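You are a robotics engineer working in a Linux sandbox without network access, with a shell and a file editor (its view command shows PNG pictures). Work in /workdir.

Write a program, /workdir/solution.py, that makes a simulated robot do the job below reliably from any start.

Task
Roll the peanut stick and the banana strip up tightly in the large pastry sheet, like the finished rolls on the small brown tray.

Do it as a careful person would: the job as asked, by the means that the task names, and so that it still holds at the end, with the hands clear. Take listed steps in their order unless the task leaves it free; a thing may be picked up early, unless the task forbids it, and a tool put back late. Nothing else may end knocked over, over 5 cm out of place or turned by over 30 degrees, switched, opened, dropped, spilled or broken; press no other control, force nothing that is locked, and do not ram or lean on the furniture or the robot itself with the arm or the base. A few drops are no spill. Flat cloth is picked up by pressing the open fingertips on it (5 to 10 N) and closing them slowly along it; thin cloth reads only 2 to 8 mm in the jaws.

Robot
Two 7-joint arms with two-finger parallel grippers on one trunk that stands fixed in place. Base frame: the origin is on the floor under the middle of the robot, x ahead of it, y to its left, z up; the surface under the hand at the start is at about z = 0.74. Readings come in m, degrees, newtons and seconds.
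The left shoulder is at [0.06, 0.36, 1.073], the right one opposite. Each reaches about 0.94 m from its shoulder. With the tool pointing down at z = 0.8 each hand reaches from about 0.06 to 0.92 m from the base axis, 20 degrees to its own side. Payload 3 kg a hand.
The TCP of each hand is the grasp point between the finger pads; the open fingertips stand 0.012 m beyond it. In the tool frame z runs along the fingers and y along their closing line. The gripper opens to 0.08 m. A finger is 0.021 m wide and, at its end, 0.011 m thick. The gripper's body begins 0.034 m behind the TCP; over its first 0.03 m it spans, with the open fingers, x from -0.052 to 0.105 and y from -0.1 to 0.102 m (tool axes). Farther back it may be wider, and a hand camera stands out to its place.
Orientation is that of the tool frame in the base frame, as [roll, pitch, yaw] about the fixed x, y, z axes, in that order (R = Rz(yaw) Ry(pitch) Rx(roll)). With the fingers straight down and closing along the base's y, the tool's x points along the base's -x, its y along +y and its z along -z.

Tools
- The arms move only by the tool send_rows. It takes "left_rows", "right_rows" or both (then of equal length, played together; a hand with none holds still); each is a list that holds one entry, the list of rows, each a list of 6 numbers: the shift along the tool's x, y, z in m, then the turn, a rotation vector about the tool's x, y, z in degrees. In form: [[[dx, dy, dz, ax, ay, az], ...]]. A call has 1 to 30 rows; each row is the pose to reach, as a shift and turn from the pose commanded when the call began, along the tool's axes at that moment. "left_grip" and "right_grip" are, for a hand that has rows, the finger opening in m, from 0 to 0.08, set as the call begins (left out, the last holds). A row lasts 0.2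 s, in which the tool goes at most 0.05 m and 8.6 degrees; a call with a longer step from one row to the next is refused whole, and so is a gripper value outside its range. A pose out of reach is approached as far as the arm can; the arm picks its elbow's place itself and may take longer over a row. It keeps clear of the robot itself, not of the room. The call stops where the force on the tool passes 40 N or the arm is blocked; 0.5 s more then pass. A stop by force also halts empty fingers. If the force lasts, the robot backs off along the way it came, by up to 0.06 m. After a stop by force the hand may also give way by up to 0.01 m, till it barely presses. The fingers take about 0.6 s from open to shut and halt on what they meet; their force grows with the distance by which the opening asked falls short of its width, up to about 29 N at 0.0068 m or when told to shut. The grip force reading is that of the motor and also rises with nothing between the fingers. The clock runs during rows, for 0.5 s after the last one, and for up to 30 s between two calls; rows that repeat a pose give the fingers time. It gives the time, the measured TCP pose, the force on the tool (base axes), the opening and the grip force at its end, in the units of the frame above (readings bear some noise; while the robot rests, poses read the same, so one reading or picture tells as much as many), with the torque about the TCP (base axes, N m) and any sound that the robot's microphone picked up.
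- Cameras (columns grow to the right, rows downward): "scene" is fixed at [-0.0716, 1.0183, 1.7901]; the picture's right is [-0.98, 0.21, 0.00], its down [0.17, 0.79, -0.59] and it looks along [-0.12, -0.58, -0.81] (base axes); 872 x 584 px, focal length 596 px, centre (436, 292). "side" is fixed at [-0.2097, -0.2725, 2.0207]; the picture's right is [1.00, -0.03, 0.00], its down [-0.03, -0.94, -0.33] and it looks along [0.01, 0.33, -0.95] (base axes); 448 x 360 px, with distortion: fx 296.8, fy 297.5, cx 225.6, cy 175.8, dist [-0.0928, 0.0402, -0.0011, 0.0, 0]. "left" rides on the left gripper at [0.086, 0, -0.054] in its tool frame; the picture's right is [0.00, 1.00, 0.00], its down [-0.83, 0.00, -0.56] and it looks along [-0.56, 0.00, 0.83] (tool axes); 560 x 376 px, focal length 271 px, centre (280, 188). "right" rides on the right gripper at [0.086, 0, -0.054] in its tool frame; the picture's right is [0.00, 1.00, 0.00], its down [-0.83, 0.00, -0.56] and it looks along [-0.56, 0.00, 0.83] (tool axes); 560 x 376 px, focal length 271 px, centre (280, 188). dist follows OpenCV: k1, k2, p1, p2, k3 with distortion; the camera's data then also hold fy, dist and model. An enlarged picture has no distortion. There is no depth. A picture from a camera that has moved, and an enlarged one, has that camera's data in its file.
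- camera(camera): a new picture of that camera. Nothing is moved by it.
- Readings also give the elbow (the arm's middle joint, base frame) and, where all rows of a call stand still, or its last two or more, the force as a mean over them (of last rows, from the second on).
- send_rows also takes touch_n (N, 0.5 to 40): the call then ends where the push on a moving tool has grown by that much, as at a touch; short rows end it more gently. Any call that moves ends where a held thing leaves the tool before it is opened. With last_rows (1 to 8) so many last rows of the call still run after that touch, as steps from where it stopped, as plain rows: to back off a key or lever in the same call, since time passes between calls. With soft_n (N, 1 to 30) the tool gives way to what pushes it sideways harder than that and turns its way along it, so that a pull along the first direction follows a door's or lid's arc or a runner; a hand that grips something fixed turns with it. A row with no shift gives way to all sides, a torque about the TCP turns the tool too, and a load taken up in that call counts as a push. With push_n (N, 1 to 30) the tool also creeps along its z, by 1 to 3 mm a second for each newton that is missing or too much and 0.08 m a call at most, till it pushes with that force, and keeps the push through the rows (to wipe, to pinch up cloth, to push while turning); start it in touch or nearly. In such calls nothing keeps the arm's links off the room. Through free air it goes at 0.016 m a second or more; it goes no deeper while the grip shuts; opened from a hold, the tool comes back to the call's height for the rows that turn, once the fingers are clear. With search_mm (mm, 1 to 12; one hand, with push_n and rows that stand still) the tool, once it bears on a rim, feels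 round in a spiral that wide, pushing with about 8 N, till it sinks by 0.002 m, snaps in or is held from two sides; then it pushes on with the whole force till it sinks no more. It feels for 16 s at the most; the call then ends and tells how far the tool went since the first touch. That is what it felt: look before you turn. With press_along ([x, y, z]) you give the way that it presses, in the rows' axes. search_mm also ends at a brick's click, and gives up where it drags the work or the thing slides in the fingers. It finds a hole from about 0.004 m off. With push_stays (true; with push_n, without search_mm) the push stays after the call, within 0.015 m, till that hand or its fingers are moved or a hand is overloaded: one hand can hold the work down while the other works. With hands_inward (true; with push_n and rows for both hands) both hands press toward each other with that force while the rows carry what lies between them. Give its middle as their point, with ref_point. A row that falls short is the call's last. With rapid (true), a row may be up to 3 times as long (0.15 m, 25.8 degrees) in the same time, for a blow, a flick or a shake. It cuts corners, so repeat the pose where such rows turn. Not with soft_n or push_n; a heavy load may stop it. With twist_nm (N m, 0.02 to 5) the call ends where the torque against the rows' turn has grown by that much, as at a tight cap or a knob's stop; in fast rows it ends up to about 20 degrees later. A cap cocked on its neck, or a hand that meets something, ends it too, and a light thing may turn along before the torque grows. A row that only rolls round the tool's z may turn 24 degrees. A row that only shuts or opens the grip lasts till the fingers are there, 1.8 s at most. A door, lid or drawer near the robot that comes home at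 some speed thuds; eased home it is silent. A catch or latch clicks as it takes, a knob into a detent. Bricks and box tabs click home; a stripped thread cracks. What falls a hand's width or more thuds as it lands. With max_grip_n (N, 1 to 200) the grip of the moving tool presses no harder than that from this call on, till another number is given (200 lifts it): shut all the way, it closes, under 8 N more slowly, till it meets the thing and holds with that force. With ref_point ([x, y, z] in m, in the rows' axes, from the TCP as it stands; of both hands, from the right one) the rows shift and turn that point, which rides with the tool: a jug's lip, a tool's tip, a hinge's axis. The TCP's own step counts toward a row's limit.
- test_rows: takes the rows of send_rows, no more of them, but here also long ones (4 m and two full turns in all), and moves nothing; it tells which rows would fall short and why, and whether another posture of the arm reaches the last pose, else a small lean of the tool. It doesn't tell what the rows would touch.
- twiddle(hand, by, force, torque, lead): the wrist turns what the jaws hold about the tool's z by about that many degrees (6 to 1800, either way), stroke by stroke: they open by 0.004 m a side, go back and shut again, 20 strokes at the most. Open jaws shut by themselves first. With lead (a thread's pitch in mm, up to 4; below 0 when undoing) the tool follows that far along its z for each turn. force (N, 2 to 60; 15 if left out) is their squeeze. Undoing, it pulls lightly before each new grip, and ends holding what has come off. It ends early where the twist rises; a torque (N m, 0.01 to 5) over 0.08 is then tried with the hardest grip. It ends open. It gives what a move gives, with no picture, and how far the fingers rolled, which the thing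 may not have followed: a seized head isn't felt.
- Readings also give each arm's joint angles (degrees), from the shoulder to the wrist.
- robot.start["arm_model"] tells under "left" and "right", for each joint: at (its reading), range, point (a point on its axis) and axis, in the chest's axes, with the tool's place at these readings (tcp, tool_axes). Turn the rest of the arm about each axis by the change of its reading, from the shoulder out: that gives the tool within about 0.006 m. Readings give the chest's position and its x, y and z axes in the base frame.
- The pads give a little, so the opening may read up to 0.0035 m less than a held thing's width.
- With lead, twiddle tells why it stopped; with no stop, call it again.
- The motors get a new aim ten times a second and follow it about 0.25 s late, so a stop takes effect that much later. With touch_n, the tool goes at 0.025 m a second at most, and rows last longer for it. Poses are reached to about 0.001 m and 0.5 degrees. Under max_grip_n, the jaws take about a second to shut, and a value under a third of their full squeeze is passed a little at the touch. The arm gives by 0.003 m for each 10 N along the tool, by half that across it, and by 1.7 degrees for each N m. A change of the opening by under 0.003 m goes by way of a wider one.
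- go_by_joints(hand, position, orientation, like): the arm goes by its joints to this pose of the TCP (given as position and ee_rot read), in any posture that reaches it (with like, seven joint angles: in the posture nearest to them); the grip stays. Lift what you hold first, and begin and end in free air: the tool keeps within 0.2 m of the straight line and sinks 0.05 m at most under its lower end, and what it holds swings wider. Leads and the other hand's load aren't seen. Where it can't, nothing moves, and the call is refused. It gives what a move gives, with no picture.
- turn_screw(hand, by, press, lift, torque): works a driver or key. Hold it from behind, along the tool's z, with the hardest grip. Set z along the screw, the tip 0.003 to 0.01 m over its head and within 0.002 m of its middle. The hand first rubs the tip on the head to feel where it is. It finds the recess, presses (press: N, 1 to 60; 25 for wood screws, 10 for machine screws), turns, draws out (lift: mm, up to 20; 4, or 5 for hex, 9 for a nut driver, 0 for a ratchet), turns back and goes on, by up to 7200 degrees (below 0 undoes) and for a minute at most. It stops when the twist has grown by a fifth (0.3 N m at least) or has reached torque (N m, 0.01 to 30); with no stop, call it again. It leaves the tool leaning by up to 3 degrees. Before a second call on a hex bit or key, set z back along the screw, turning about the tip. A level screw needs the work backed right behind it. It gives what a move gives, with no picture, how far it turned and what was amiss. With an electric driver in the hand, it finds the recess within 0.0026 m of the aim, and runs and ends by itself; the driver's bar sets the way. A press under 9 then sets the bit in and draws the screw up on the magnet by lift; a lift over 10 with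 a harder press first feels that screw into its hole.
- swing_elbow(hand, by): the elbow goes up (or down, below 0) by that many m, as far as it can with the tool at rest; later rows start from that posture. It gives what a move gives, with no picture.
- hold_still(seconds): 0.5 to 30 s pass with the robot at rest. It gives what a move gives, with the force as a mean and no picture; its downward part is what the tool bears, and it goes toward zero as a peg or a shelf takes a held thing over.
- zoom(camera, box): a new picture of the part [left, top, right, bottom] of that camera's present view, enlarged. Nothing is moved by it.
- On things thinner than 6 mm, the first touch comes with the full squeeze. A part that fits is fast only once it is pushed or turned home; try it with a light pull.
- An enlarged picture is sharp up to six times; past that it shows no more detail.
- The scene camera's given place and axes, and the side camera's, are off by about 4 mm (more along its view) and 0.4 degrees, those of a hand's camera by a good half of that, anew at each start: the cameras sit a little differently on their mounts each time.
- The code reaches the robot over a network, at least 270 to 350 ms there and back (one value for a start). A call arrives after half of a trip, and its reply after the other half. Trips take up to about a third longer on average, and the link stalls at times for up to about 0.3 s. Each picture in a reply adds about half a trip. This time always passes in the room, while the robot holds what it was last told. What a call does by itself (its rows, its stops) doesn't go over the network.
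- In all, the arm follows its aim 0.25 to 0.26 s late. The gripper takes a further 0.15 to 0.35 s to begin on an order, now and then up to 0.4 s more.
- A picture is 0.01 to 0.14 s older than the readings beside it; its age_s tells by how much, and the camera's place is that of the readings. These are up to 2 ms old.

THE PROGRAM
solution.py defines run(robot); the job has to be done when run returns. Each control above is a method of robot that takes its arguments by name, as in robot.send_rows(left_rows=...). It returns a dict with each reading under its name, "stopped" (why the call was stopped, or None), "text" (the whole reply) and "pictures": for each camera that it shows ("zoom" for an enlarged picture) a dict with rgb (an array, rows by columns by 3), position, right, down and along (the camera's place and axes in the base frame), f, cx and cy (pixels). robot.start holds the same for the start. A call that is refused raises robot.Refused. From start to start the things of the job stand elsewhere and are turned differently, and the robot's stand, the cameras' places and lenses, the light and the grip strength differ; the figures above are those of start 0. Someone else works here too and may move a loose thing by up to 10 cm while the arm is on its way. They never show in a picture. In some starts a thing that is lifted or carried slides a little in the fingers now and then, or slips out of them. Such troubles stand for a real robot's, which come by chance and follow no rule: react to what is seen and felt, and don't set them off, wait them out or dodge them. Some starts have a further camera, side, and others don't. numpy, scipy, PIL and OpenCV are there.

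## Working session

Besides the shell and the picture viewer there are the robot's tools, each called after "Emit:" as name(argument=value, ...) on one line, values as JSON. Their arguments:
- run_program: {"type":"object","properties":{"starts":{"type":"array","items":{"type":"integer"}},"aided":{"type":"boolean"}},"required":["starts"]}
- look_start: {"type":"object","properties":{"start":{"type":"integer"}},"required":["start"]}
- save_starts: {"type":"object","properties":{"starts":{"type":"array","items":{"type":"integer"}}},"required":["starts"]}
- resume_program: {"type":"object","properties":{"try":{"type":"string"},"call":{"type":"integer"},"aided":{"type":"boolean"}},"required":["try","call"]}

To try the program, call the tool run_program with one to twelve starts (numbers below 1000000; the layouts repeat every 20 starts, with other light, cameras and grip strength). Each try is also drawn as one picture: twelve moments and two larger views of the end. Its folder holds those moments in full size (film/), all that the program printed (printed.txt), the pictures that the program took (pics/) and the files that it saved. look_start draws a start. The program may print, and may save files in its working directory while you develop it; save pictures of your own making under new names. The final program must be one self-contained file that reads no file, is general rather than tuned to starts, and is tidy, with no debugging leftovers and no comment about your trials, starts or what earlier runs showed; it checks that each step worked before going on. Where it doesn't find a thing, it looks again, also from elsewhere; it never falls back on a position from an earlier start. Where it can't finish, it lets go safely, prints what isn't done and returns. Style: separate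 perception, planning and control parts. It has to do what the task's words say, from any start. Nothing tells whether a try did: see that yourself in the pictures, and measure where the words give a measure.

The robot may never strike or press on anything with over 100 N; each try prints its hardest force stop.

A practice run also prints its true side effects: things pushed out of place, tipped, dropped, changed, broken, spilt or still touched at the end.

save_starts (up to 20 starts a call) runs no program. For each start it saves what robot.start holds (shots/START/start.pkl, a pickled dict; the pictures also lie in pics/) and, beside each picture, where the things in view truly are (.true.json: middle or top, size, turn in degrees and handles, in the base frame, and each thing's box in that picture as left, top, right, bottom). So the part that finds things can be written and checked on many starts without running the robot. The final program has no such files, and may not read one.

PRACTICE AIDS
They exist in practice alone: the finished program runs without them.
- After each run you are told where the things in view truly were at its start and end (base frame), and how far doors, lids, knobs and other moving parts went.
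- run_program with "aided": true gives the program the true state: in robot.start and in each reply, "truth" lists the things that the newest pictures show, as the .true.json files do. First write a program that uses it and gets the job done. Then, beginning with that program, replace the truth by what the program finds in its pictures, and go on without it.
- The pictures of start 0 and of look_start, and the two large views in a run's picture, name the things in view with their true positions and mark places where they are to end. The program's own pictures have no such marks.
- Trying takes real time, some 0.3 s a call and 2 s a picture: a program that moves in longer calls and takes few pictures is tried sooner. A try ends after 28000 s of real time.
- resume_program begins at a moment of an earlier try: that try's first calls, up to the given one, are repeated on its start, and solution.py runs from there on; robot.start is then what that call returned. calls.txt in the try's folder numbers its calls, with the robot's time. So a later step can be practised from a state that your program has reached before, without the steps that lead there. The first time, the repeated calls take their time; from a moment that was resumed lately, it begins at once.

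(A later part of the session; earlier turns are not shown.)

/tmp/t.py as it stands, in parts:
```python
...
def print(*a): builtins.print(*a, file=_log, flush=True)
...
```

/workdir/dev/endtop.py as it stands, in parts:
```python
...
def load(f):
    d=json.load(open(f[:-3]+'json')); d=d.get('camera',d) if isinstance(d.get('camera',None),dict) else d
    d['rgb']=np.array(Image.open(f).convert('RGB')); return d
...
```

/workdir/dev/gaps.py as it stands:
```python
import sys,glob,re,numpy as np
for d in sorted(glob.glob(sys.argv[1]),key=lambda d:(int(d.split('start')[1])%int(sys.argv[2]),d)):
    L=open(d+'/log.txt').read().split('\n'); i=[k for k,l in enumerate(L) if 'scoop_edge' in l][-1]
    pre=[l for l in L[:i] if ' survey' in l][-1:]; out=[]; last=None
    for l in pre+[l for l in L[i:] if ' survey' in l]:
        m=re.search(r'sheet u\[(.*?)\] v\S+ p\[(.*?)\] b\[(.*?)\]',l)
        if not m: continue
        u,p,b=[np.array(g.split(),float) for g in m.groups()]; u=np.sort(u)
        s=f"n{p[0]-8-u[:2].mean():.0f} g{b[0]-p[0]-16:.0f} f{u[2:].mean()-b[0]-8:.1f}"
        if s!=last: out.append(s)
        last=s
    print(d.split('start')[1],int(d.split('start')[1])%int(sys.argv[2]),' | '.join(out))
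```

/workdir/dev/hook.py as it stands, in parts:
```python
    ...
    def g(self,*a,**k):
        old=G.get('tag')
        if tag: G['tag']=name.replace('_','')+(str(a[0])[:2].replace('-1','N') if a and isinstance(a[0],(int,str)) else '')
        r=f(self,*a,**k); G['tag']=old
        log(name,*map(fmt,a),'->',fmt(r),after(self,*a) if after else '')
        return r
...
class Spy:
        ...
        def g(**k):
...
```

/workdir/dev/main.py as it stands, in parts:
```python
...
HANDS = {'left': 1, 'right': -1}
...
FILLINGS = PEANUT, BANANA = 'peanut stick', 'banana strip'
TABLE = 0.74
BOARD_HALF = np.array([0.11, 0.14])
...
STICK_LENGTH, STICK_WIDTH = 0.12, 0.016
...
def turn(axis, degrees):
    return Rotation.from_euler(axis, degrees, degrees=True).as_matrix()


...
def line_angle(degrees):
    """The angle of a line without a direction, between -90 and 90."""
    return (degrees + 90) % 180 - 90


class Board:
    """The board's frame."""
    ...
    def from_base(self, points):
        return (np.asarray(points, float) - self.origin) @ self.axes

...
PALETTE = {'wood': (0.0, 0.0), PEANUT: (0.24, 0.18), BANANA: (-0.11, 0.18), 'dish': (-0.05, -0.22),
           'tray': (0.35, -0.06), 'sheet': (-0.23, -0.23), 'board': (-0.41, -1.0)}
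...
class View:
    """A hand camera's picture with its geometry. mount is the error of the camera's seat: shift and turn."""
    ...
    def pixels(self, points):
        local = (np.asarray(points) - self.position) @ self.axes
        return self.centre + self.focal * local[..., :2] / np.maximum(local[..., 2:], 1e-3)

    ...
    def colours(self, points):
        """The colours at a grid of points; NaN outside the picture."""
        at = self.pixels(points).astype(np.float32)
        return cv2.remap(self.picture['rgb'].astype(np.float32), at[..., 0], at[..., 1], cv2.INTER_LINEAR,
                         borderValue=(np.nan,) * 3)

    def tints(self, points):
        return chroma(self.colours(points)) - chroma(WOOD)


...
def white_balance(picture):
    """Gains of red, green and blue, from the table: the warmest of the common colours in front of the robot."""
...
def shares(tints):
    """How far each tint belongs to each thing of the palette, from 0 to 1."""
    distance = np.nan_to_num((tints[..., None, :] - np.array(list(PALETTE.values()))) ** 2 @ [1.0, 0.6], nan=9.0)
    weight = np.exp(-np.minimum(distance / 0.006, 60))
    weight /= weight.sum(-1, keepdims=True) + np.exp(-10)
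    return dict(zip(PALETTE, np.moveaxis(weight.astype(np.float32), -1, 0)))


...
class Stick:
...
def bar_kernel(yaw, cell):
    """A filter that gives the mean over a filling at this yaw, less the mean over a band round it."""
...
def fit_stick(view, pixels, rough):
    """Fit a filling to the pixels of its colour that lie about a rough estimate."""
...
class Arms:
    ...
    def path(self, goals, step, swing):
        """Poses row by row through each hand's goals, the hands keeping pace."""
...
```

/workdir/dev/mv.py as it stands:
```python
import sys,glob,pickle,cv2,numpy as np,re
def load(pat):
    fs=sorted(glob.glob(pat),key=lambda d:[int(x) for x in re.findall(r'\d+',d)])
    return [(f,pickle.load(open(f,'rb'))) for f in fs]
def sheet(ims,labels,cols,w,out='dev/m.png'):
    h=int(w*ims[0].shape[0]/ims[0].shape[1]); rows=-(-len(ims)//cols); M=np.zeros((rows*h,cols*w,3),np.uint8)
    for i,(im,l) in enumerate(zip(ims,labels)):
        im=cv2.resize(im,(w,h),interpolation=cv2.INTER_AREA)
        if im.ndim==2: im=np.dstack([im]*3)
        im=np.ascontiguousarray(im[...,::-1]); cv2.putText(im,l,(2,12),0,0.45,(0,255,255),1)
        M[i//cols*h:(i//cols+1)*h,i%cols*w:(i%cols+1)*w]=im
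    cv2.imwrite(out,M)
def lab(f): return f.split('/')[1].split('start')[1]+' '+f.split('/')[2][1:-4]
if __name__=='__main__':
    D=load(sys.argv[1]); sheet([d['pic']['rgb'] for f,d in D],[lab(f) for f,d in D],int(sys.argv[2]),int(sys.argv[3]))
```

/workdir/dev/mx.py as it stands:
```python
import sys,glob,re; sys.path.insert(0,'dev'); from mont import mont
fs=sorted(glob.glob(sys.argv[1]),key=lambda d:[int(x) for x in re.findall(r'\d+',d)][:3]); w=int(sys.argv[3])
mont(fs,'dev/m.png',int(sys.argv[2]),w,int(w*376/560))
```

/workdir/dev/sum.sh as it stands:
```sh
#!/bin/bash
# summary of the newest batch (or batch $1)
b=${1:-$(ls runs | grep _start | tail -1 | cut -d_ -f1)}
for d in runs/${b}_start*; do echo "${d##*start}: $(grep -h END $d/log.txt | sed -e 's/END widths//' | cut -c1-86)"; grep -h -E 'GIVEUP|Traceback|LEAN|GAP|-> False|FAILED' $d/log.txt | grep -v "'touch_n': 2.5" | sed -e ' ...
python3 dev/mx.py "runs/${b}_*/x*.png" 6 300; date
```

Emit:
run_program(starts=[869,870,871,872,873,874,875,876,877,878], aided=true)

```text
start 869: the program ran to its end; ended at 104 s after 58 calls; force stops 0; side effects: none; picture: runs/057_start869/film.png
truly, at the start (base frame, m): large pastry sheet middle [0.329, 0.0, 0.756]; peanut stick middle [0.259, 0.286, 0.748], turned 156.0 degrees; banana strip middle [0.385, 0.3, 0.752], turned 147.0 degrees; finished pastry roll middle [0.61, 0.082, 0.754], turned -80.0 degrees; finished pastry roll middle [0.668, 0.09, 0.754], turned -87.0 degrees; small brown tray middle [0.641, 0.086, 0.751], turned -83.0 degrees; filling dish middle [0.387, 0.291, 0.745], turned -84.0 degrees; blue pastry board middle [0.362, -0.003, 0.748], turned -91.0 degrees
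truly, at the end (base frame, m): large pastry sheet middle [0.397, 0.001, 0.756]; peanut stick middle [0.259, 0.286, 0.748], turned 156.0 degrees; banana strip middle [0.385, 0.3, 0.752], turned 147.0 degrees; filling dish middle [0.387, 0.291, 0.745], turned -84.0 degrees; blue pastry board middle [0.363, -0.003, 0.748], turned -91.0 degrees; finished pastry roll middle [0.61, 0.082, 0.754], turned -80.0 degrees; small brown tray middle [0.641, 0.086, 0.751], turned -83.0 degrees; finished pastry roll middle [0.668, 0.09, 0.754], turned -87.0 degrees
GIVEUP the peanut stick was not found

start 870: the program ran to its end; ended at 341 s after 185 calls; force stops 0; side effects: none; picture: runs/057_start870/film.png
truly, at the start (base frame, m): large pastry sheet middle [0.479, -0.05, 0.755]; peanut stick middle [0.4, 0.232, 0.748], turned -69.0 degrees; banana strip middle [0.694, 0.234, 0.748], turned 42.0 degrees; filling dish middle [0.535, 0.21, 0.745], turned -90.0 degrees; blue pastry board middle [0.526, -0.041, 0.748], turned -86.0 degrees; finished pastry roll middle [0.766, -0.048, 0.754], turned -89.0 degrees; small brown tray middle [0.797, -0.05, 0.751], turned -92.0 degrees; finished pastry roll middle [0.824, -0.051, 0.754], turned -96.0 degrees
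truly, at the end (base frame, m): large pastry sheet middle [0.543, -0.046, 0.768]; peanut stick middle [0.537, -0.051, 0.765], turned -88.0 degrees; banana strip middle [0.553, -0.046, 0.765], turned 92.0 degrees; filling dish middle [0.535, 0.21, 0.745], turned -90.0 degrees; blue pastry board middle [0.526, -0.041, 0.748], turned -86.0 degrees; finished pastry roll middle [0.766, -0.048, 0.754], turned -89.0 degrees; small brown tray middle [0.797, -0.05, 0.751], turned -92.0 degrees; finished pastry roll middle [0.824, -0.051, 0.754], turned -96.0 degrees

start 871: the program ran to its end; ended at 338 s after 183 calls; force stops 0; side effects: none; picture: runs/057_start871/film.png
truly, at the start (base frame, m): large pastry sheet middle [0.329, 0.0, 0.756]; peanut stick middle [0.268, 0.223, 0.748], turned -97.0 degrees; banana strip middle [0.525, 0.34, 0.748], turned -92.0 degrees; filling dish middle [0.385, 0.26, 0.745], turned -90.0 degrees; finished pastry roll middle [0.6, 0.015, 0.754], turned -99.0 degrees; blue pastry board middle [0.363, 0.007, 0.748], turned -90.0 degrees; small brown tray middle [0.63, 0.009, 0.751], turned -102.0 degrees; finished pastry roll middle [0.657, 0.003, 0.754], turned -106.0 degrees
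truly, at the end (base frame, m): large pastry sheet middle [0.395, 0.004, 0.768]; peanut stick middle [0.387, 0.006, 0.765], turned -92.0 degrees; banana strip middle [0.403, 0.004, 0.765], turned -92.0 degrees; filling dish middle [0.385, 0.26, 0.745], turned -90.0 degrees; blue pastry board middle [0.363, 0.007, 0.748], turned -90.0 degrees; finished pastry roll middle [0.6, 0.015, 0.754], turned -99.0 degrees; small brown tray middle [0.63, 0.009, 0.751], turned -102.0 degrees; finished pastry roll middle [0.657, 0.003, 0.754], turned -106.0 degrees

start 872: the program ran to its end; ended at 358 s after 192 calls; force stops 1, the hardest at 40 N; side effects: none; picture: runs/057_start872/film.png
truly, at the start (base frame, m): large pastry sheet middle [0.329, 0.0, 0.756]; peanut stick middle [0.328, 0.275, 0.752], turned -88.0 degrees; banana strip middle [0.413, 0.26, 0.752], turned -90.0 degrees; finished pastry roll middle [0.598, 0.059, 0.754], turned -86.0 degrees; finished pastry roll middle [0.656, 0.06, 0.754], turned -93.0 degrees; small brown tray middle [0.628, 0.06, 0.751], turned -89.0 degrees; filling dish middle [0.385, 0.26, 0.745], turned -90.0 degrees; blue pastry board middle [0.345, 0.007, 0.748], turned -92.0 degrees
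truly, at the end (base frame, m): large pastry sheet middle [0.366, 0.001, 0.768]; peanut stick middle [0.357, 0.0, 0.765], turned -92.0 degrees; banana strip middle [0.373, 0.0, 0.765], turned -92.0 degrees; filling dish middle [0.386, 0.262, 0.745], turned -88.0 degrees; blue pastry board middle [0.345, 0.007, 0.748], turned -92.0 degrees; finished pastry roll middle [0.598, 0.059, 0.754], turned -86.0 degrees; small brown tray middle [0.628, 0.06, 0.751], turned -89.0 degrees; finished pastry roll middle [0.656, 0.06, 0.754], turned -93.0 degrees

start 873: the program ran to its end; ended at 320 s after 184 calls; force stops 0; side effects: none; picture: runs/057_start873/film.png
truly, at the start (base frame, m): large pastry sheet middle [0.379, 0.05, 0.756]; peanut stick middle [0.552, 0.378, 0.748], turned 101.0 degrees; banana strip middle [0.465, 0.29, 0.752], turned -105.0 degrees; filling dish middle [0.435, 0.31, 0.745], turned -90.0 degrees; blue pastry board middle [0.39, 0.053, 0.748], turned -84.0 degrees; finished pastry roll middle [0.658, 0.096, 0.754], turned -115.0 degrees; small brown tray middle [0.685, 0.081, 0.751], turned -118.0 degrees; finished pastry roll middle [0.709, 0.068, 0.754], turned -122.0 degrees
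truly, at the end (base frame, m): large pastry sheet middle [0.413, 0.046, 0.768]; peanut stick middle [0.406, 0.043, 0.765], turned 97.0 degrees; banana strip middle [0.421, 0.047, 0.765], turned -83.0 degrees; filling dish middle [0.435, 0.31, 0.745], turned -90.0 degrees; blue pastry board middle [0.39, 0.053, 0.748], turned -84.0 degrees; finished pastry roll middle [0.658, 0.096, 0.754], turned -115.0 degrees; small brown tray middle [0.685, 0.081, 0.751], turned -118.0 degrees; finished pastry roll middle [0.709, 0.068, 0.754], turned -122.0 degrees

start 874: the program ran to its end; ended at 319 s after 185 calls; force stops 0; side effects: none; picture: runs/057_start874/film.png
truly, at the start (base frame, m): large pastry sheet middle [0.479, -0.05, 0.756]; peanut stick middle [0.505, 0.243, 0.752], turned -73.0 degrees; banana strip middle [0.558, 0.259, 0.752], turned -73.0 degrees; filling dish middle [0.532, 0.251, 0.745], turned -73.0 degrees; blue pastry board middle [0.5, -0.045, 0.748], turned -93.0 degrees; finished pastry roll middle [0.769, 0.033, 0.754], turned -80.0 degrees; small brown tray middle [0.8, 0.036, 0.751], turned -83.0 degrees; finished pastry roll middle [0.827, 0.04, 0.754], turned -87.0 degrees
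truly, at the end (base frame, m): large pastry sheet middle [0.531, -0.051, 0.767]; peanut stick middle [0.521, -0.05, 0.765], turned -94.0 degrees; banana strip middle [0.537, -0.05, 0.765], turned -94.0 degrees; filling dish middle [0.532, 0.251, 0.745], turned -73.0 degrees; blue pastry board middle [0.5, -0.045, 0.748], turned -93.0 degrees; finished pastry roll middle [0.769, 0.033, 0.754], turned -80.0 degrees; small brown tray middle [0.8, 0.036, 0.751], turned -83.0 degrees; finished pastry roll middle [0.827, 0.04, 0.754], turned -87.0 degrees

start 875: the program ran to its end; ended at 344 s after 184 calls; force stops 1, the hardest at 40 N; side effects: none; picture: runs/057_start875/film.png
truly, at the start (base frame, m): large pastry sheet middle [0.479, -0.05, 0.756]; peanut stick middle [0.417, 0.29, 0.748], turned 62.0 degrees; banana strip middle [0.563, 0.21, 0.752], turned -90.0 degrees; filling dish middle [0.535, 0.21, 0.745], turned -90.0 degrees; blue pastry board middle [0.483, -0.054, 0.748], turned -88.0 degrees; finished pastry roll middle [0.767, 0.005, 0.754], turned -75.0 degrees; small brown tray middle [0.797, 0.011, 0.751], turned -78.0 degrees; finished pastry roll middle [0.824, 0.017, 0.754], turned -82.0 degrees
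truly, at the end (base frame, m): large pastry sheet middle [0.517, -0.051, 0.767]; peanut stick middle [0.507, -0.055, 0.765], turned 91.0 degrees; banana strip middle [0.523, -0.05, 0.765], turned -89.0 degrees; filling dish middle [0.535, 0.21, 0.745], turned -90.0 degrees; blue pastry board middle [0.483, -0.054, 0.748], turned -88.0 degrees; finished pastry roll middle [0.767, 0.005, 0.754], turned -75.0 degrees; small brown tray middle [0.797, 0.011, 0.751], turned -78.0 degrees; finished pastry roll middle [0.824, 0.017, 0.754], turned -82.0 degrees

start 876: the program ran to its end; ended at 338 s after 185 calls; force stops 0; side effects: none; picture: runs/057_start876/film.png
truly, at the start (base frame, m): large pastry sheet middle [0.479, -0.1, 0.756]; peanut stick middle [0.558, 0.154, 0.752], turned 62.0 degrees; banana strip middle [0.671, 0.187, 0.748], turned 102.0 degrees; blue pastry board middle [0.496, -0.098, 0.748], turned -98.0 degrees; finished pastry roll middle [0.756, -0.02, 0.754], turned -95.0 degrees; small brown tray middle [0.786, -0.024, 0.751], turned -98.0 degrees; finished pastry roll middle [0.813, -0.028, 0.754], turned -102.0 degrees; filling dish middle [0.535, 0.16, 0.745], turned -90.0 degrees
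truly, at the end (base frame, m): large pastry sheet middle [0.526, -0.103, 0.767]; peanut stick middle [0.517, -0.104, 0.765], turned 82.0 degrees; banana strip middle [0.532, -0.11, 0.765], turned 82.0 degrees; filling dish middle [0.535, 0.16, 0.745], turned -90.0 degrees; blue pastry board middle [0.496, -0.098, 0.748], turned -98.0 degrees; finished pastry roll middle [0.756, -0.02, 0.754], turned -95.0 degrees; small brown tray middle [0.786, -0.024, 0.751], turned -98.0 degrees; finished pastry roll middle [0.813, -0.028, 0.754], turned -102.0 degrees; peanut roll pack middle [0.703, -0.45, 0.514], turned -88.0 degrees

start 877: the program ran to its end; ended at 332 s after 185 calls; force stops 0; side effects: none; picture: runs/057_start877/film.png
truly, at the start (base frame, m): large pastry sheet middle [0.429, -0.1, 0.756]; peanut stick middle [0.45, 0.173, 0.752], turned -104.0 degrees; banana strip middle [0.528, 0.141, 0.752], turned -104.0 degrees; blue pastry board middle [0.447, -0.106, 0.748], turned -89.0 degrees; finished pastry roll middle [0.705, 0.003, 0.754], turned -85.0 degrees; filling dish middle [0.477, 0.167, 0.745], turned -104.0 degrees; small brown tray middle [0.735, 0.004, 0.751], turned -88.0 degrees; finished pastry roll middle [0.763, 0.005, 0.754], turned -92.0 degrees
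truly, at the end (base frame, m): large pastry sheet middle [0.477, -0.1, 0.768]; peanut stick middle [0.468, -0.1, 0.765], turned -90.0 degrees; banana strip middle [0.484, -0.099, 0.765], turned -90.0 degrees; filling dish middle [0.476, 0.167, 0.745], turned -104.0 degrees; blue pastry board middle [0.447, -0.105, 0.748], turned -89.0 degrees; finished pastry roll middle [0.705, 0.003, 0.754], turned -85.0 degrees; small brown tray middle [0.735, 0.004, 0.751], turned -88.0 degrees; finished pastry roll middle [0.763, 0.005, 0.754], turned -92.0 degrees

start 878: the program ran to its end; ended at 344 s after 185 calls; force stops 0; side effects: none; picture: runs/057_start878/film.png
truly, at the start (base frame, m): large pastry sheet middle [0.479, -0.1, 0.756]; peanut stick middle [0.517, 0.149, 0.752], turned 88.0 degrees; banana strip middle [0.563, 0.16, 0.752], turned -90.0 degrees; filling dish middle [0.535, 0.16, 0.745], turned -90.0 degrees; finished pastry roll middle [0.764, -0.055, 0.754], turned -90.0 degrees; blue pastry board middle [0.511, -0.104, 0.748], turned -80.0 degrees; small brown tray middle [0.794, -0.056, 0.751], turned -93.0 degrees; finished pastry roll middle [0.822, -0.057, 0.754], turned -97.0 degrees
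truly, at the end (base frame, m): large pastry sheet middle [0.538, -0.097, 0.768]; peanut stick middle [0.53, -0.098, 0.765], turned 100.0 degrees; banana strip middle [0.545, -0.091, 0.765], turned -80.0 degrees; filling dish middle [0.535, 0.16, 0.745], turned -90.0 degrees; blue pastry board middle [0.511, -0.104, 0.748], turned -80.0 degrees; finished pastry roll middle [0.764, -0.055, 0.754], turned -90.0 degrees; small brown tray middle [0.794, -0.056, 0.751], turned -93.0 degrees; finished pastry roll middle [0.822, -0.057, 0.754], turned -97.0 degrees; peanut roll pack middle [0.703, -0.45, 0.514], turned -88.0 degrees; peanut brittle pack middle [0.785, -0.45, 0.514], turned -91.0 degrees; snack tray middle [0.785, -0.45, 0.506], turned -90.0 degrees
```

```bash
cd /workdir; bash dev/sum.sh; python3 dev/gaps.py 'runs/057_*' 1; grep -h " pinch " runs/057_start{869,872,875}/log.txt
```

```text
869: [99]  [160.5 160.  160.  160.5 160.5 159.  158.8 159.  158.5 158.  158.5] bare 6.53465
[93] GIVEUP the peanut stick was not found
870: [336]  [41.  40.  37.5 37.5 38.5 38.5 38.8 38.  38.  40.3 41.5] bare 0.007948606212933
871: [333]  [42.  41.5 38.5 37.  37.5 37.5 38.  38.  38.  38.  37. ] bare 0.002024104446172
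872: [349]  [38.5 39.  37.5 36.5 37.5 37.  37.3 37.  38.  40.5 42. ] bare 0.004013604422410
[241]    MOVE FAILED stopped in row 1 (right hand): the force on the tool passed its limit at 40 N (the readings are from after the stop); the commanded pose is now the measured one [('left', array([ 
   wide grasp [89.2] laype 0.0181
873: [313]  [40.  39.8 38.8 37.8 37.3 37.5 37.3 36.  36.5 39.5 40.5] bare 0.000296237537016
874: [314]  [42.  41.  39.  39.5 42.  42.5 41.  37.8 39.  41.5 41. ] bare 0.001223008582989
875: [339]  [46.8 44.  39.  38.  38.  38.3 38.5 39.5 40.5 42.5 42.5] bare 0.003731916099786
[224]    MOVE FAILED stopped in row 1 (left hand): the force on the tool passed its limit at 40 N (the readings are from after the stop); the commanded pose is now the measured one [('left', array([-0
876: [333]  [41.5 40.8 39.8 40.5 40.5 39.5 38.  37.5 38.5 41.5 41.5] bare 0.000190318484480
877: [328]  [43.  42.  39.3 39.  39.5 39.3 40.  40.  41.  41.8 41.5] bare 0.000630341408153
[204]    MOVE FAILED stopped in row 8 (right hand): the force on the tool changed by as much as was asked [('right', array([ 1.4, -1.1, -2.8]))] {'step': 0.004, 'touch_n': 6}
   wide grasp [111.9] layba 0.0179
878: [339]  [39.5 39.5 37.5 37.5 37.5 37.  37.  37.5 38.5 40.  40.5] bare 0.010452782114346
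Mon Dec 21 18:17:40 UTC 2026
[243] pinch Edge(v -4.5 u [-49.0, -52.2]) . -> True w 0.0018 0.0003 gap 0.362
[253] pinch Edge(v -4.5 u [-49.0, -52.2]) . -> True w 0.0018 0.0024 gap 0.356
[226] pinch Edge(v 3.0 u [-46.5, -48.5]) . -> True w 0.0 0.0017 gap 0.31
[236] pinch Edge(v 3.0 u [-46.5, -48.5]) . -> True w 0.0017 0.0017 gap 0.303Traceback (most recent call last):
  File "/workdir/dev/gaps.py", line 3, in <module>
    L=open(d+'/log.txt').read().split('\n'); i=[k for k,l in enumerate(L) if 'scoop_edge' in l][-1]
                                               ~~~~~~~~~~~~~~~~~~~~~~~~~~~~~~~~~~~~~~~~~~~~~~~~^^^^
IndexError: list index out of range
```

View /workdir/dev/m.png

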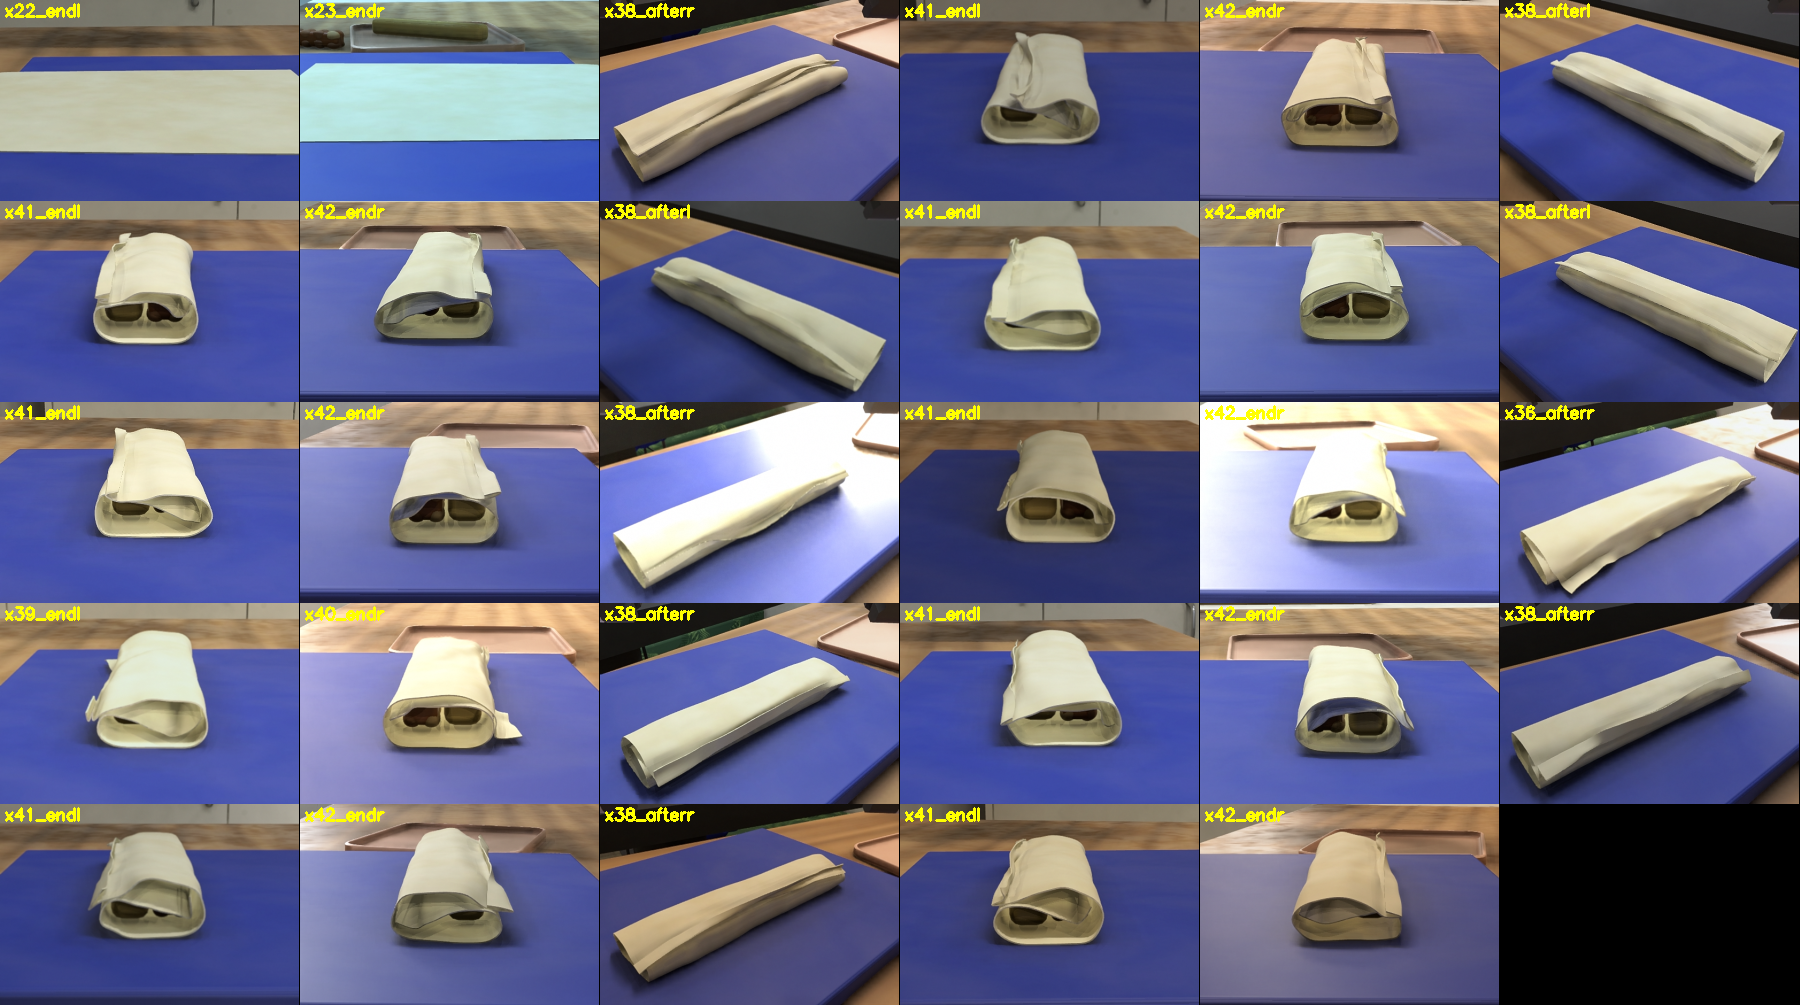

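```bash
cd /workdir; grep -v survey runs/057_start869/log.txt | cut -c1-260; sed -i "s/    L=open(d+'\/log.txt').read().split('\\\\n'); i=/    L=open(d+'\/log.txt').read().split('\\\\n')\n    if not any('scoop_edge' in l for l in L): continue\n    i=/" dev/gaps.py; python3 dev/gaps.py 'runs/057_*' 1; python3 dev/mv.py 'runs/057_start869/v*search*.pkl' 3 560
```

```text
[3] search_board -> Board([361.4   7.1] -0.99) 
[9] spread_elbow left (., .) -> None 
[24] spread_elbow right (., .) -> None 
[36] find_board -> None Board([361.5  -3.6] -1.61) true [0.362, -0.003, 0.748] -91.0 mounts [array([ 3.7,  4.1,  0.2,  0.7, -5.6,  8.5]), array([ 4.5,  1.2, -3.8,  3.9, -6. ,  3.6])] gains [array([89. , 84.4, 80.9]), array([137.9, 104.5,  88.1])]
[38] edge 1 -> Edge(v 4.0 u [49.5, 53.0]) 
[52] edge 1 -> Edge(v 3.0 u [84.0, 87.0]) 
[65] edge 1 -> Edge(v 3.0 u [120.5, 112.0]) 
[76] edge 1 -> Edge(v 4.0 u [120.0, 119.0]) 
[76] slide_out -> (Edge(v 4.0 u [120.0, 119.0]), .) 
[76]    find peanut stick None 
[76]    find peanut stick None 
[76]    find banana strip None 
[76]    find banana strip None 
[82]    find peanut stick None 
[86]    find peanut stick None 
[89]    find peanut stick None 
[93]    find peanut stick None 
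[93] GIVEUP the peanut stick was not found
[99] bare -> 0.1 
[99] END widths [160.5 160.  160.  160.5 160.5 159.  158.8 159.  158.5 158.  158.5] bare 6.534650456160319e-05
870 0 n68 g1 f67.5 | n67 g0 f1.5 | n68 g0 f1.5 | n67 g0 f2.0 | n4 g0 f2.5 | n5 g0 f3.5
871 0 n70 g0 f67.0 | n67 g1 f3.0 | n70 g0 f2.0 | n4 g0 f4.0 | n4 g0 f2.0
872 0 n70 g0 f68.0 | n66 g1 f2.0 | n68 g0 f3.0 | n2 g0 f5.0 | n4 g0 f3.0
873 0 n70 g0 f68.5 | n66 g1 f1.5 | n66 g2 f0.5 | n66 g1 f0.5 | n4 g0 f5.5 | n5 g-1 f6.5 | n5 g-1 f3.5 | n5 g0 f3.0 | n5 g-1 f4.0
874 0 n72 g0 f65.5 | n69 g1 f3.5 | n72 g0 f2.5 | n4 g0 f8.5 | n4 g0 f7.5 | n2 g0 f7.0 | n2 g0 f6.0 | n2 g0 f7.0
875 0 n72 g0 f65.0 | n70 g2 f3.0 | n70 g2 f3.5 | n74 g-1 f2.5 | n2 g1 f4.0 | n2 g1 f3.5 | n2 g1 f10.0 | n2 g0 f10.5 | n3 g0 f10.0
876 0 n72 g0 f66.0 | n70 g0 f2.5 | n72 g0 f1.0 | n3 g1 f8.5 | n4 g0 f6.0
877 0 n70 g0 f67.0 | n68 g1 f4.0 | n70 g0 f3.0 | n2 g0 f11.0 | n3 g0 f7.0
878 0 n71 g0 f66.0 | n68 g2 f2.5 | n71 g0 f2.5 | n4 g0 f6.5 | n4 g0 f2.5
```

View /workdir/dev/m.png

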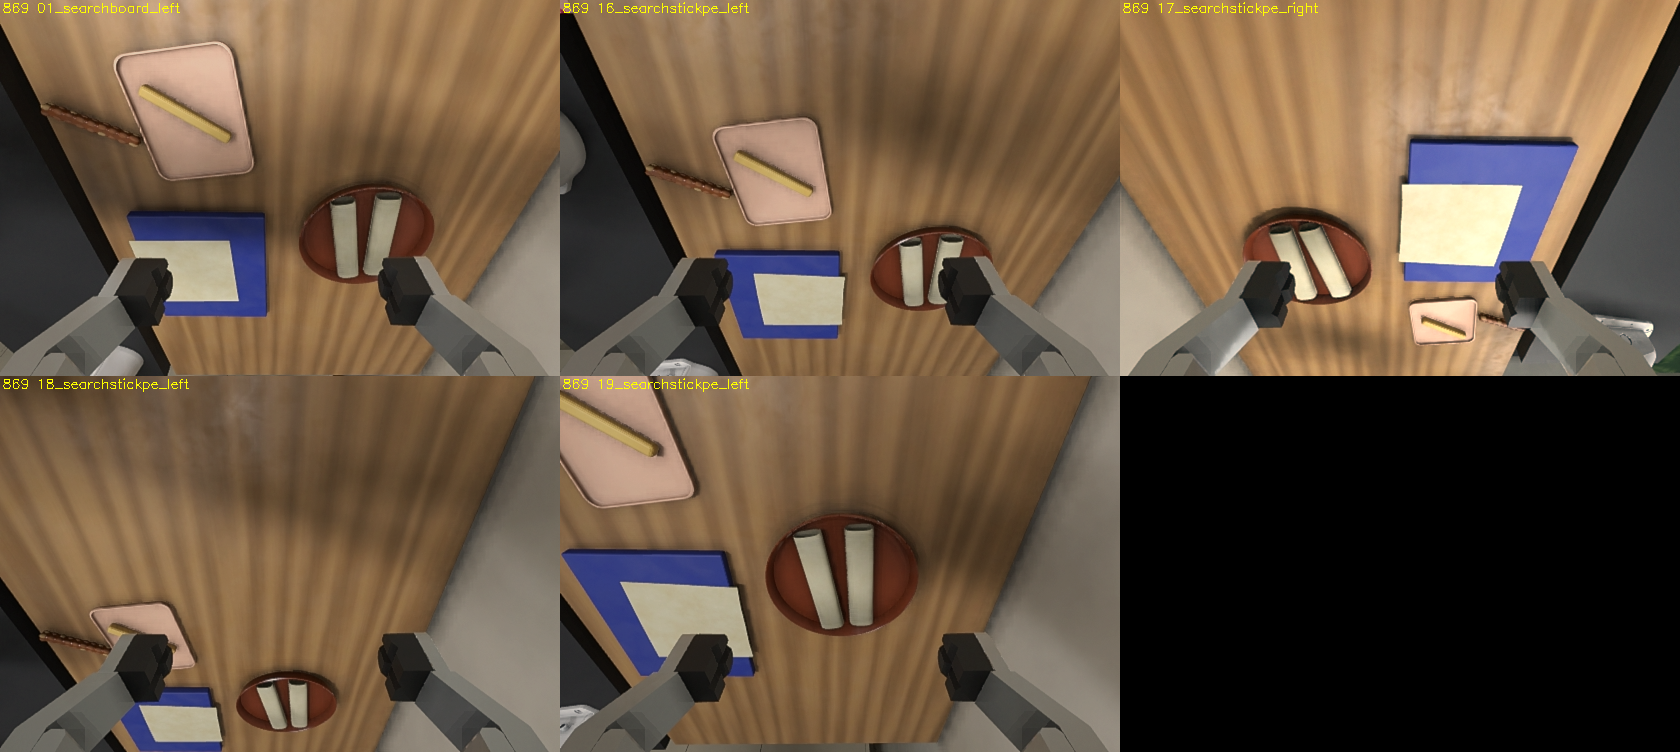

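```bash
cd /workdir; ls dev/*.py; cat > dev/fs.py <<'EOF'
import sys,glob,pickle,numpy as np,cv2
sys.path.insert(0,'dev'); from main import *; import mv
f=glob.glob('runs/057_start869/v16*')[0]; d=pickle.load(open(f,'rb'))
view=View(dict(d['pic'],rgb=d['raw']*d['gains']),d['mount']); t=d['truth'][PEANUT]; print(t['centre'],t['yaw'])
cell=0.36/130; x,y=np.meshgrid(*[c+np.arange(-0.1,0.1,cell) for c in t['centre'][:2]]); P=np.dstack([x,y,0*x+0.75])
T=view.tints(P); S=shares(T)
loc=(P-t['centre'])@turn('z',t['yaw']); core=(abs(loc[...,0])<0.058)&(abs(loc[...,1])<0.006); band=(abs(loc[...,0])<0.06)&(abs(loc[...,1])>0.016)&(abs(loc[...,1])<0.03)
print('core tint',np.percentile(T[core],[10,50,90],axis=0),'band',np.nanpercentile(T[band],[10,50,90],axis=0)); print({k:round(float(v[core].mean()),2) for k,v in S.items()})
by=ndimage.maximum_filter(ndimage.uniform_filter(S['tray'],int(0.02/cell)),int(0.06/cell))
ev=ndimage.grey_closing(S[PEANUT]*(by<=0.4),int(0.008/cell)); print('by',by[core].max(),'match',max(cv2.filter2D(ev,-1,bar_kernel(a,cell),borderType=0).max() for a in range(0,180,6)))
ims=[np.clip(np.nan_to_num(view.colours(P)),0,255).astype(np.uint8)]+[(np.clip(a,0,1)*255).astype(np.uint8) for a in (S[PEANUT],S['tray'],S['wood'],ev)]
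mv.sheet(ims,['rgb','peanut','tray','wood','ev'],5,300)
EOF
python3 dev/fs.py
```

```text
dev/c1.py
dev/c2.py
dev/camstat.py
dev/casttest.py
dev/core.py
dev/dbg.py
dev/endtop.py
dev/exp.py
dev/gaps.py
dev/hook.py
dev/main.py
dev/mm.py
dev/mont.py
dev/mv.py
dev/mx.py
dev/per.py
dev/per2.py
dev/scores.py
dev/side.py
dev/t1.py
dev/t2.py
dev/t3.py
dev/t4.py
dev/t5.py
dev/t6.py
dev/t7.py
dev/t8.py
dev/t9.py
dev/top.py
dev/woodchk.py
[0.259, 0.286, 0.748] 156.0
core tint [[ 0.09871671 -0.10561826]
 [ 0.15943694 -0.02841484]
 [ 0.3354474   0.36767695]] band [[-0.03543737 -0.07739326]
 [-0.01766384 -0.057778  ]
 [-0.00496762 -0.04204838]]
{'wood': 0.46, 'peanut stick': 0.35, 'banana strip': 0.0, 'dish': 0.05, 'tray': 0.06, 'sheet': 0.0, 'board': 0.0}
by 0.12125949 match 0.519797
```

View /workdir/dev/m.png

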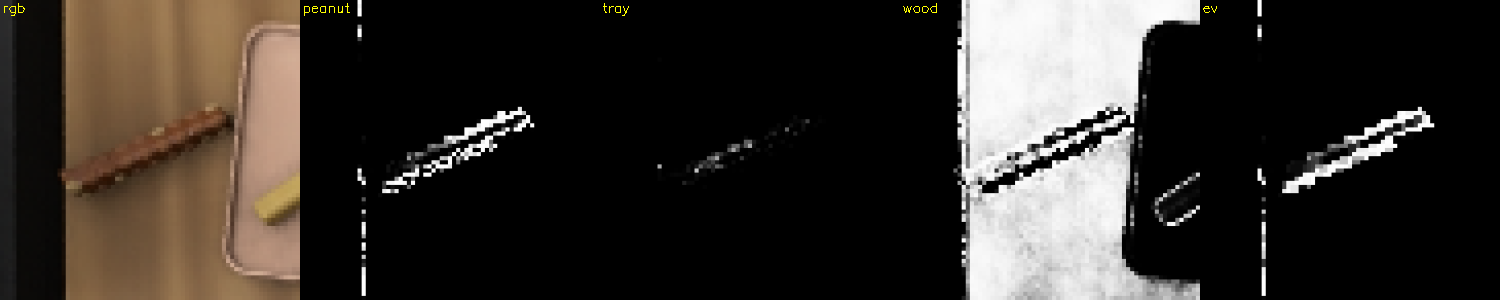

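```bash
cd /workdir; cat dev/scores.py; ls runs/*/v*_searchstick*.pkl | wc -l; ls shots | wc -l; ls runs/*/v*_searchstick*.pkl | cut -d/ -f2 | cut -d_ -f1 | uniq -c | tr '\n' ' '
```

```text
import sys,glob,pickle,numpy as np
sys.path.insert(0,'dev'); from main import *
from multiprocessing import Pool
cv2.setNumThreads(1)
def maps(view,board,around,radius):
    cell = radius / 130
    x, y = np.meshgrid(*[c + np.arange(-radius, radius, cell) for c in around[:2]])
    points = np.dstack([x, y, np.full_like(x, TABLE + 0.002 + STICK_WIDTH / 2)])
    on_board = (np.abs(board.from_base(points)[..., :2]) < BOARD_HALF).all(-1)
    points[on_board, 2] = board.origin[2] + 0.001 + STICK_WIDTH / 2
    share = shares(view.tints(points)); P,T=share[PEANUT],share['tray']; U=ndimage.uniform_filter(T, int(0.03 / cell))
    M=[P*(ndimage.maximum_filter(ndimage.uniform_filter(T,int(a/cell)),int(b/cell))<c) for a,b,c in ((0.02,0.05,0.4),(0.02,0.07,0.4))]; M.append(ndimage.grey_closing(M[1],max(2,int(0.008/cell))))
    span = np.arange(-int(0.08 / cell), int(0.08 / cell) + 1) * cell
    dx, dy = np.meshgrid(span, span); best=None
    for angle in np.radians(np.arange(0, 180, 6)):
        along, across = np.abs(dx * np.cos(angle) + dy * np.sin(angle)), np.abs(dy * np.cos(angle) - dx * np.sin(angle))
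        core = (along < STICK_LENGTH / 2 - 0.002) & (across < 0.006)
        rim = (along < STICK_LENGTH / 2 + 0.018) & (across < 0.02) & ((along > STICK_LENGTH / 2 + 0.008) | (across > 0.014))
        f=lambda a,k: cv2.filter2D(a, -1, k / k.sum(), borderType=cv2.BORDER_CONSTANT)
        K=core/core.sum()-rim/rim.sum(); m=np.array([cv2.filter2D(a,-1,K,borderType=cv2.BORDER_CONSTANT) for a in M])
        best=m if best is None else np.maximum(best,m)
    return points,best
def one(d):
    out=[]; g={}
    for f in sorted(glob.glob(d+'/v*.pkl')):
        tag=f.split('_')[-2]; hand=f.split('_')[-1][:-4]
        if hand in g and not (tag.startswith('searchstick') or tag in('laype',)): continue
        D=pickle.load(open(f,'rb'))
        if hand not in g: g[hand]=white_balance(D['pic']); continue
        if PEANUT not in D['truth']: continue
        V=View(dict(D['pic'],rgb=D['pic']['rgb']*g[hand]),D['mount']); big='search' in D['tag']; p=V.position
        around=p-[0,HANDS[hand]*0.236,0] if big else p+V.axes[:,2]*0.15
        pts,b=maps(V,Board(*D['board']),around,0.36 if big else 0.16)
        dist=np.linalg.norm(pts[...,:2]-D['truth'][PEANUT]['centre'][:2],axis=-1)
        tr=b[:,dist<0.02].max(1) if (dist<0.02).any() and tag.endswith('pe') and '5057' not in d else np.full(len(b),np.nan)
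        out.append((f,big,tr,b[:,dist>0.075].max(1)))
    return out
if __name__=='__main__':
    with Pool(2) as p: R=sum(p.map(one,sorted(glob.glob('runs/04[1256]_*')+glob.glob('runs/052_*'))),[])
    np.set_printoptions(precision=2,suppress=True)
    for big in (True,False):
        S=[r for r in R if r[1]==big]; T=np.array([r[2] for r in S]); F=np.array([r[3] for r in S])
        print(big,len(S),'\ntrue\n',np.nanpercentile(T,[0,5,50],axis=0),'\nfalse\n',np.percentile(F,[50,95,100],axis=0))
        print([S[k][0] for k in np.argsort(T[:,2])[:3]],[S[k][0] for k in np.argsort(-F[:,2])[:3]])
208
126
     12 021      12 036      12 040      12 041      16 042      16 045      22 046      30 052      24 053      12 055      18 056      22 057 
```

```bash
cd /workdir; cat > dev/scores.py <<'EOF'
import sys,glob,pickle,numpy as np
sys.path.insert(0,'dev'); from main import *
from multiprocessing import Pool
cv2.setNumThreads(1)
def variants(T,cell,name):
    share=shares(T)
    if name==BANANA: return [ndimage.grey_closing(share[name],int(0.008/cell))]*5
    free=~(ndimage.maximum_filter(ndimage.uniform_filter(share['tray'],int(0.02/cell)),int(0.06/cell))>0.4)
    red=np.nan_to_num(T[...,0]); ramp=lambda a,b: np.clip((red-a)/(b-a),0,1).astype(np.float32)
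    d=np.nan_to_num((T[...,None,:]-np.array(list(PALETTE.values())+[(0.17,-0.02)]))**2@[1,0.6],nan=9.); w=np.exp(-np.minimum(d/0.006,60)); w/=w.sum(-1,keepdims=True)+np.exp(-10)
    M=[share[PEANUT],(w[...,1]+w[...,-1]).astype(np.float32),ramp(0.06,0.12),ramp(0.08,0.14),ramp(0.1,0.16)]
    return [ndimage.grey_closing(m*free,int(0.008/cell)) for m in M]
def maps(view,board,around,radius,name):
    cell = radius / 130
    x, y = np.meshgrid(*[c + np.arange(-radius, radius, cell) for c in around[:2]])
    points = np.dstack([x, y, np.full_like(x, TABLE + 0.002 + STICK_WIDTH / 2)])
    on_board = (np.abs(board.from_base(points)[..., :2]) < BOARD_HALF).all(-1)
    points[on_board, 2] = board.origin[2] + 0.001 + STICK_WIDTH / 2
    M=variants(view.tints(points),cell,name); best=None
    for a in range(0,180,6):
        K=bar_kernel(a,cell); m=np.array([cv2.filter2D(e,-1,K,borderType=cv2.BORDER_CONSTANT) for e in (M if name==PEANUT else M[:1])])
        best=m if best is None else np.maximum(best,m)
    return points,best,M
def one(d):
    out=[]; g={}
    for f in sorted(glob.glob(d+'/v*.pkl')):
        tag=f.split('_')[-2]; hand=f.split('_')[-1][:-4]
        if hand in g and not (tag.startswith('searchstick') or tag in('laype','layba')): continue
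        D=pickle.load(open(f,'rb')); pic=D['pic'] if D.get('raw') is None else dict(D['pic'],rgb=D['raw'])
        if hand not in g: g[hand]=white_balance(pic); continue
        name=PEANUT if tag.endswith('pe') else BANANA
        if name not in D['truth'] or '5057' in d: continue
        V=View(dict(pic,rgb=pic['rgb']*g[hand]),D['mount']); big='search' in D['tag']; p=V.position
        around=p-[0,HANDS[hand]*0.236,0] if big else p+V.axes[:,2]*0.15
        B=Board(*D['board']); pts,b,M=maps(V,B,around,0.36 if big else 0.16,name); t=D['truth'][name]
        dist=np.linalg.norm(pts[...,:2]-t['centre'][:2],axis=-1)
        if not (dist<0.02).any(): continue
        err=[]
        for m,e in zip(b,M):
            k=np.unravel_index((m*(dist<0.02)).argmax(),m.shape)
            try:
                s=fit_stick(V,V.pixels(pts[e>0.5]),Stick(pts[k],t['yaw']+2)); err.append([*((s.middle-t['centre'])@turn('z',t['yaw']))[:2]*1e3,line_angle(s.yaw-t['yaw'])])
            except Exception: err.append([np.nan]*3)
        out.append((f,big,name,b[:,dist<0.02].max(1),b[:,dist>0.075].max(1),np.abs(err)))
    return out
if __name__=='__main__':
    with Pool(2) as p: R=sum(p.map(one,sorted(glob.glob('runs/04[1256]_*')+glob.glob('runs/05[23567]_*'))),[])
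    pickle.dump(R,open('dev/scores.pkl','wb')); np.set_printoptions(precision=2,suppress=True)
    for name in FILLINGS:
      for big in (True,False):
        S=[r for r in R if r[1]==big and r[2]==name and not ('869' in r[0] and 'v16' not in r[0])]; T=np.array([r[3] for r in S]); F=np.array([r[4] for r in S]); E=np.array([r[5] for r in S])
        print(name,'far' if big else 'near',len(S),'\ntrue 0/2/10/50\n',np.nanpercentile(T,[0,2,10,50],axis=0),'\nfalse 50/95/100\n',np.percentile(F,[50,95,100],axis=0))
        for i,n in enumerate(('along','across','yaw')): print(n,'50%',np.nanpercentile(E[...,i],50,axis=0),'98%',np.nanpercentile(E[...,i],98,axis=0))
        j=min(2,T.shape[1]-1); print([S[k][0][5:] for k in np.argsort(T[:,j])[:3]],[S[k][0][5:] for k in np.argsort(-F[:,j])[:3]])
EOF
time python3 dev/scores.py
```

```text
peanut stick far 78 
true 0/2/10/50
 [[0.51 0.77 0.76 0.71 0.63]
 [0.53 0.8  0.81 0.75 0.68]
 [0.61 0.84 0.85 0.8  0.73]
 [0.73 0.87 0.89 0.86 0.81]] 
false 50/95/100
 [[0.26 0.36 0.6  0.59 0.59]
 [0.33 0.53 0.71 0.71 0.71]
 [0.4  0.63 0.75 0.75 0.74]]
along 50% [3.66 2.67 2.92 3.11 3.21] 98% [7.92 6.69 6.83 6.78 7.41]
across 50% [1.13 1.04 1.06 1.01 1.03] 98% [4.32 2.98 3.01 3.09 3.51]
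yaw 50% [0.66 0.88 0.84 0.89 0.83] 98% [3.55 1.97 1.84 1.8  1.95]
['041_start721/v14_searchstickpe_left.pkl', '042_start768/v14_searchstickpe_left.pkl', '057_start877/v14_searchstickpe_left.pkl'] ['046_start806/v14_searchstickpe_left.pkl', '052_start5046/v14_searchstickpe_left.pkl', '045_start776/v14_searchstickpe_left.pkl']
peanut stick near 154 
true 0/2/10/50
 [[0.71 0.85 0.87 0.86 0.8 ]
 [0.76 0.88 0.88 0.87 0.83]
 [0.81 0.89 0.9  0.89 0.86]
 [0.88 0.93 0.94 0.93 0.91]] 
false 50/95/100
 [[0.31 0.32 0.33 0.33 0.32]
 [0.35 0.42 0.59 0.58 0.56]
 [0.62 0.65 0.69 0.68 0.66]]
along 50% [1.39 1.27 1.31 1.28 1.32] 98% [3.99 3.79 3.79 3.69 3.86]
across 50% [0.5  0.42 0.4  0.4  0.42] 98% [1.99 2.44 2.44 2.25 2.21]
yaw 50% [0.84 0.84 0.86 0.87 0.83] 98% [1.73 1.57 1.67 1.52 1.57]
['053_start815/v14_laype_left.pkl', '042_start742/v16_laype_left.pkl', '046_start807/v16_laype_left.pkl'] ['057_start870/v16_laype_left.pkl', '041_start729/v16_laype_right.pkl', '057_start875/v13_laype_left.pkl']
banana strip far 77 
true 0/2/10/50
 [[0.83]
 [0.89]
 [0.92]
 [0.97]] 
false 50/95/100
 [[0.31]
 [0.34]
 [0.36]]
along 50% [1.88] 98% [4.73]
across 50% [1.19] 98% [2.94]
yaw 50% [0.34] 98% [1.46]
['057_start875/v15_searchstickba_left.pkl', '057_start872/v17_searchstickba_left.pkl', '041_start733/v17_searchstickba_left.pkl'] ['057_start873/v17_searchstickba_left.pkl', '057_start877/v17_searchstickba_left.pkl', '052_start5094/v17_searchstickba_left.pkl']
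banana strip near 154 
true 0/2/10/50
 [[0.89]
 [0.92]
 [0.96]
 [0.99]] 
false 50/95/100
 [[0.36]
 [0.38]
 [0.39]]
along 50% [1.08] 98% [3.31]
across 50% [0.53] 98% [2.05]
yaw 50% [0.25] 98% [0.96]
['053_start837/v18_layba_left.pkl', '055_start837/v18_layba_left.pkl', '052_start5036/v18_layba_left.pkl'] ['057_start873/v18_layba_left.pkl', '045_start795/v16_layba_left.pkl', '041_start712/v20_layba_left.pkl']
real	6m25.084s
user	11m21.966s
sys	0m4.922s
```

```bash
cd /workdir; cat > dev/fs.py <<'EOF'
import sys,glob,pickle,numpy as np,cv2
sys.path.insert(0,'dev'); from scores import *; import mv
R=[r for r in pickle.load(open('dev/scores.pkl','rb')) if r[2]==PEANUT]
R.sort(key=lambda r:-r[4][1]); ims=[];labs=[]
for r in R[:8]:
    f=r[0]; hand=f.split('_')[-1][:-4]; get=lambda D: D['pic'] if D.get('raw') is None else dict(D['pic'],rgb=D['raw'])
    g=white_balance(get(pickle.load(open(sorted(glob.glob(f.rsplit('/',1)[0]+f'/v*_{hand}.pkl'))[0],'rb'))))
    D=pickle.load(open(f,'rb')); pic=get(D); V=View(dict(pic,rgb=pic['rgb']*g),D['mount']); p=V.position; big=r[1]
    pts,b,M=maps(V,Board(*D['board']),p-[0,HANDS[hand]*0.236,0] if big else p+V.axes[:,2]*0.15,0.36 if big else 0.16,PEANUT)
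    dist=np.linalg.norm(pts[...,:2]-D['truth'][PEANUT]['centre'][:2],axis=-1); k=np.unravel_index((b[1]*(dist>0.075)).argmax(),dist.shape)
    im=np.clip(V.picture['rgb'],0,255).astype(np.uint8).copy(); cv2.circle(im,tuple(int(a) for a in V.pixels(pts[k])),12,(0,255,0),2)
    ims.append(im); labs.append(f"{f[5:22]} false {r[4][1]:.2f} true {r[3][1]:.2f}")
mv.sheet(ims,labs,4,400)
EOF
python3 dev/fs.py
```

```text
(no output)
```

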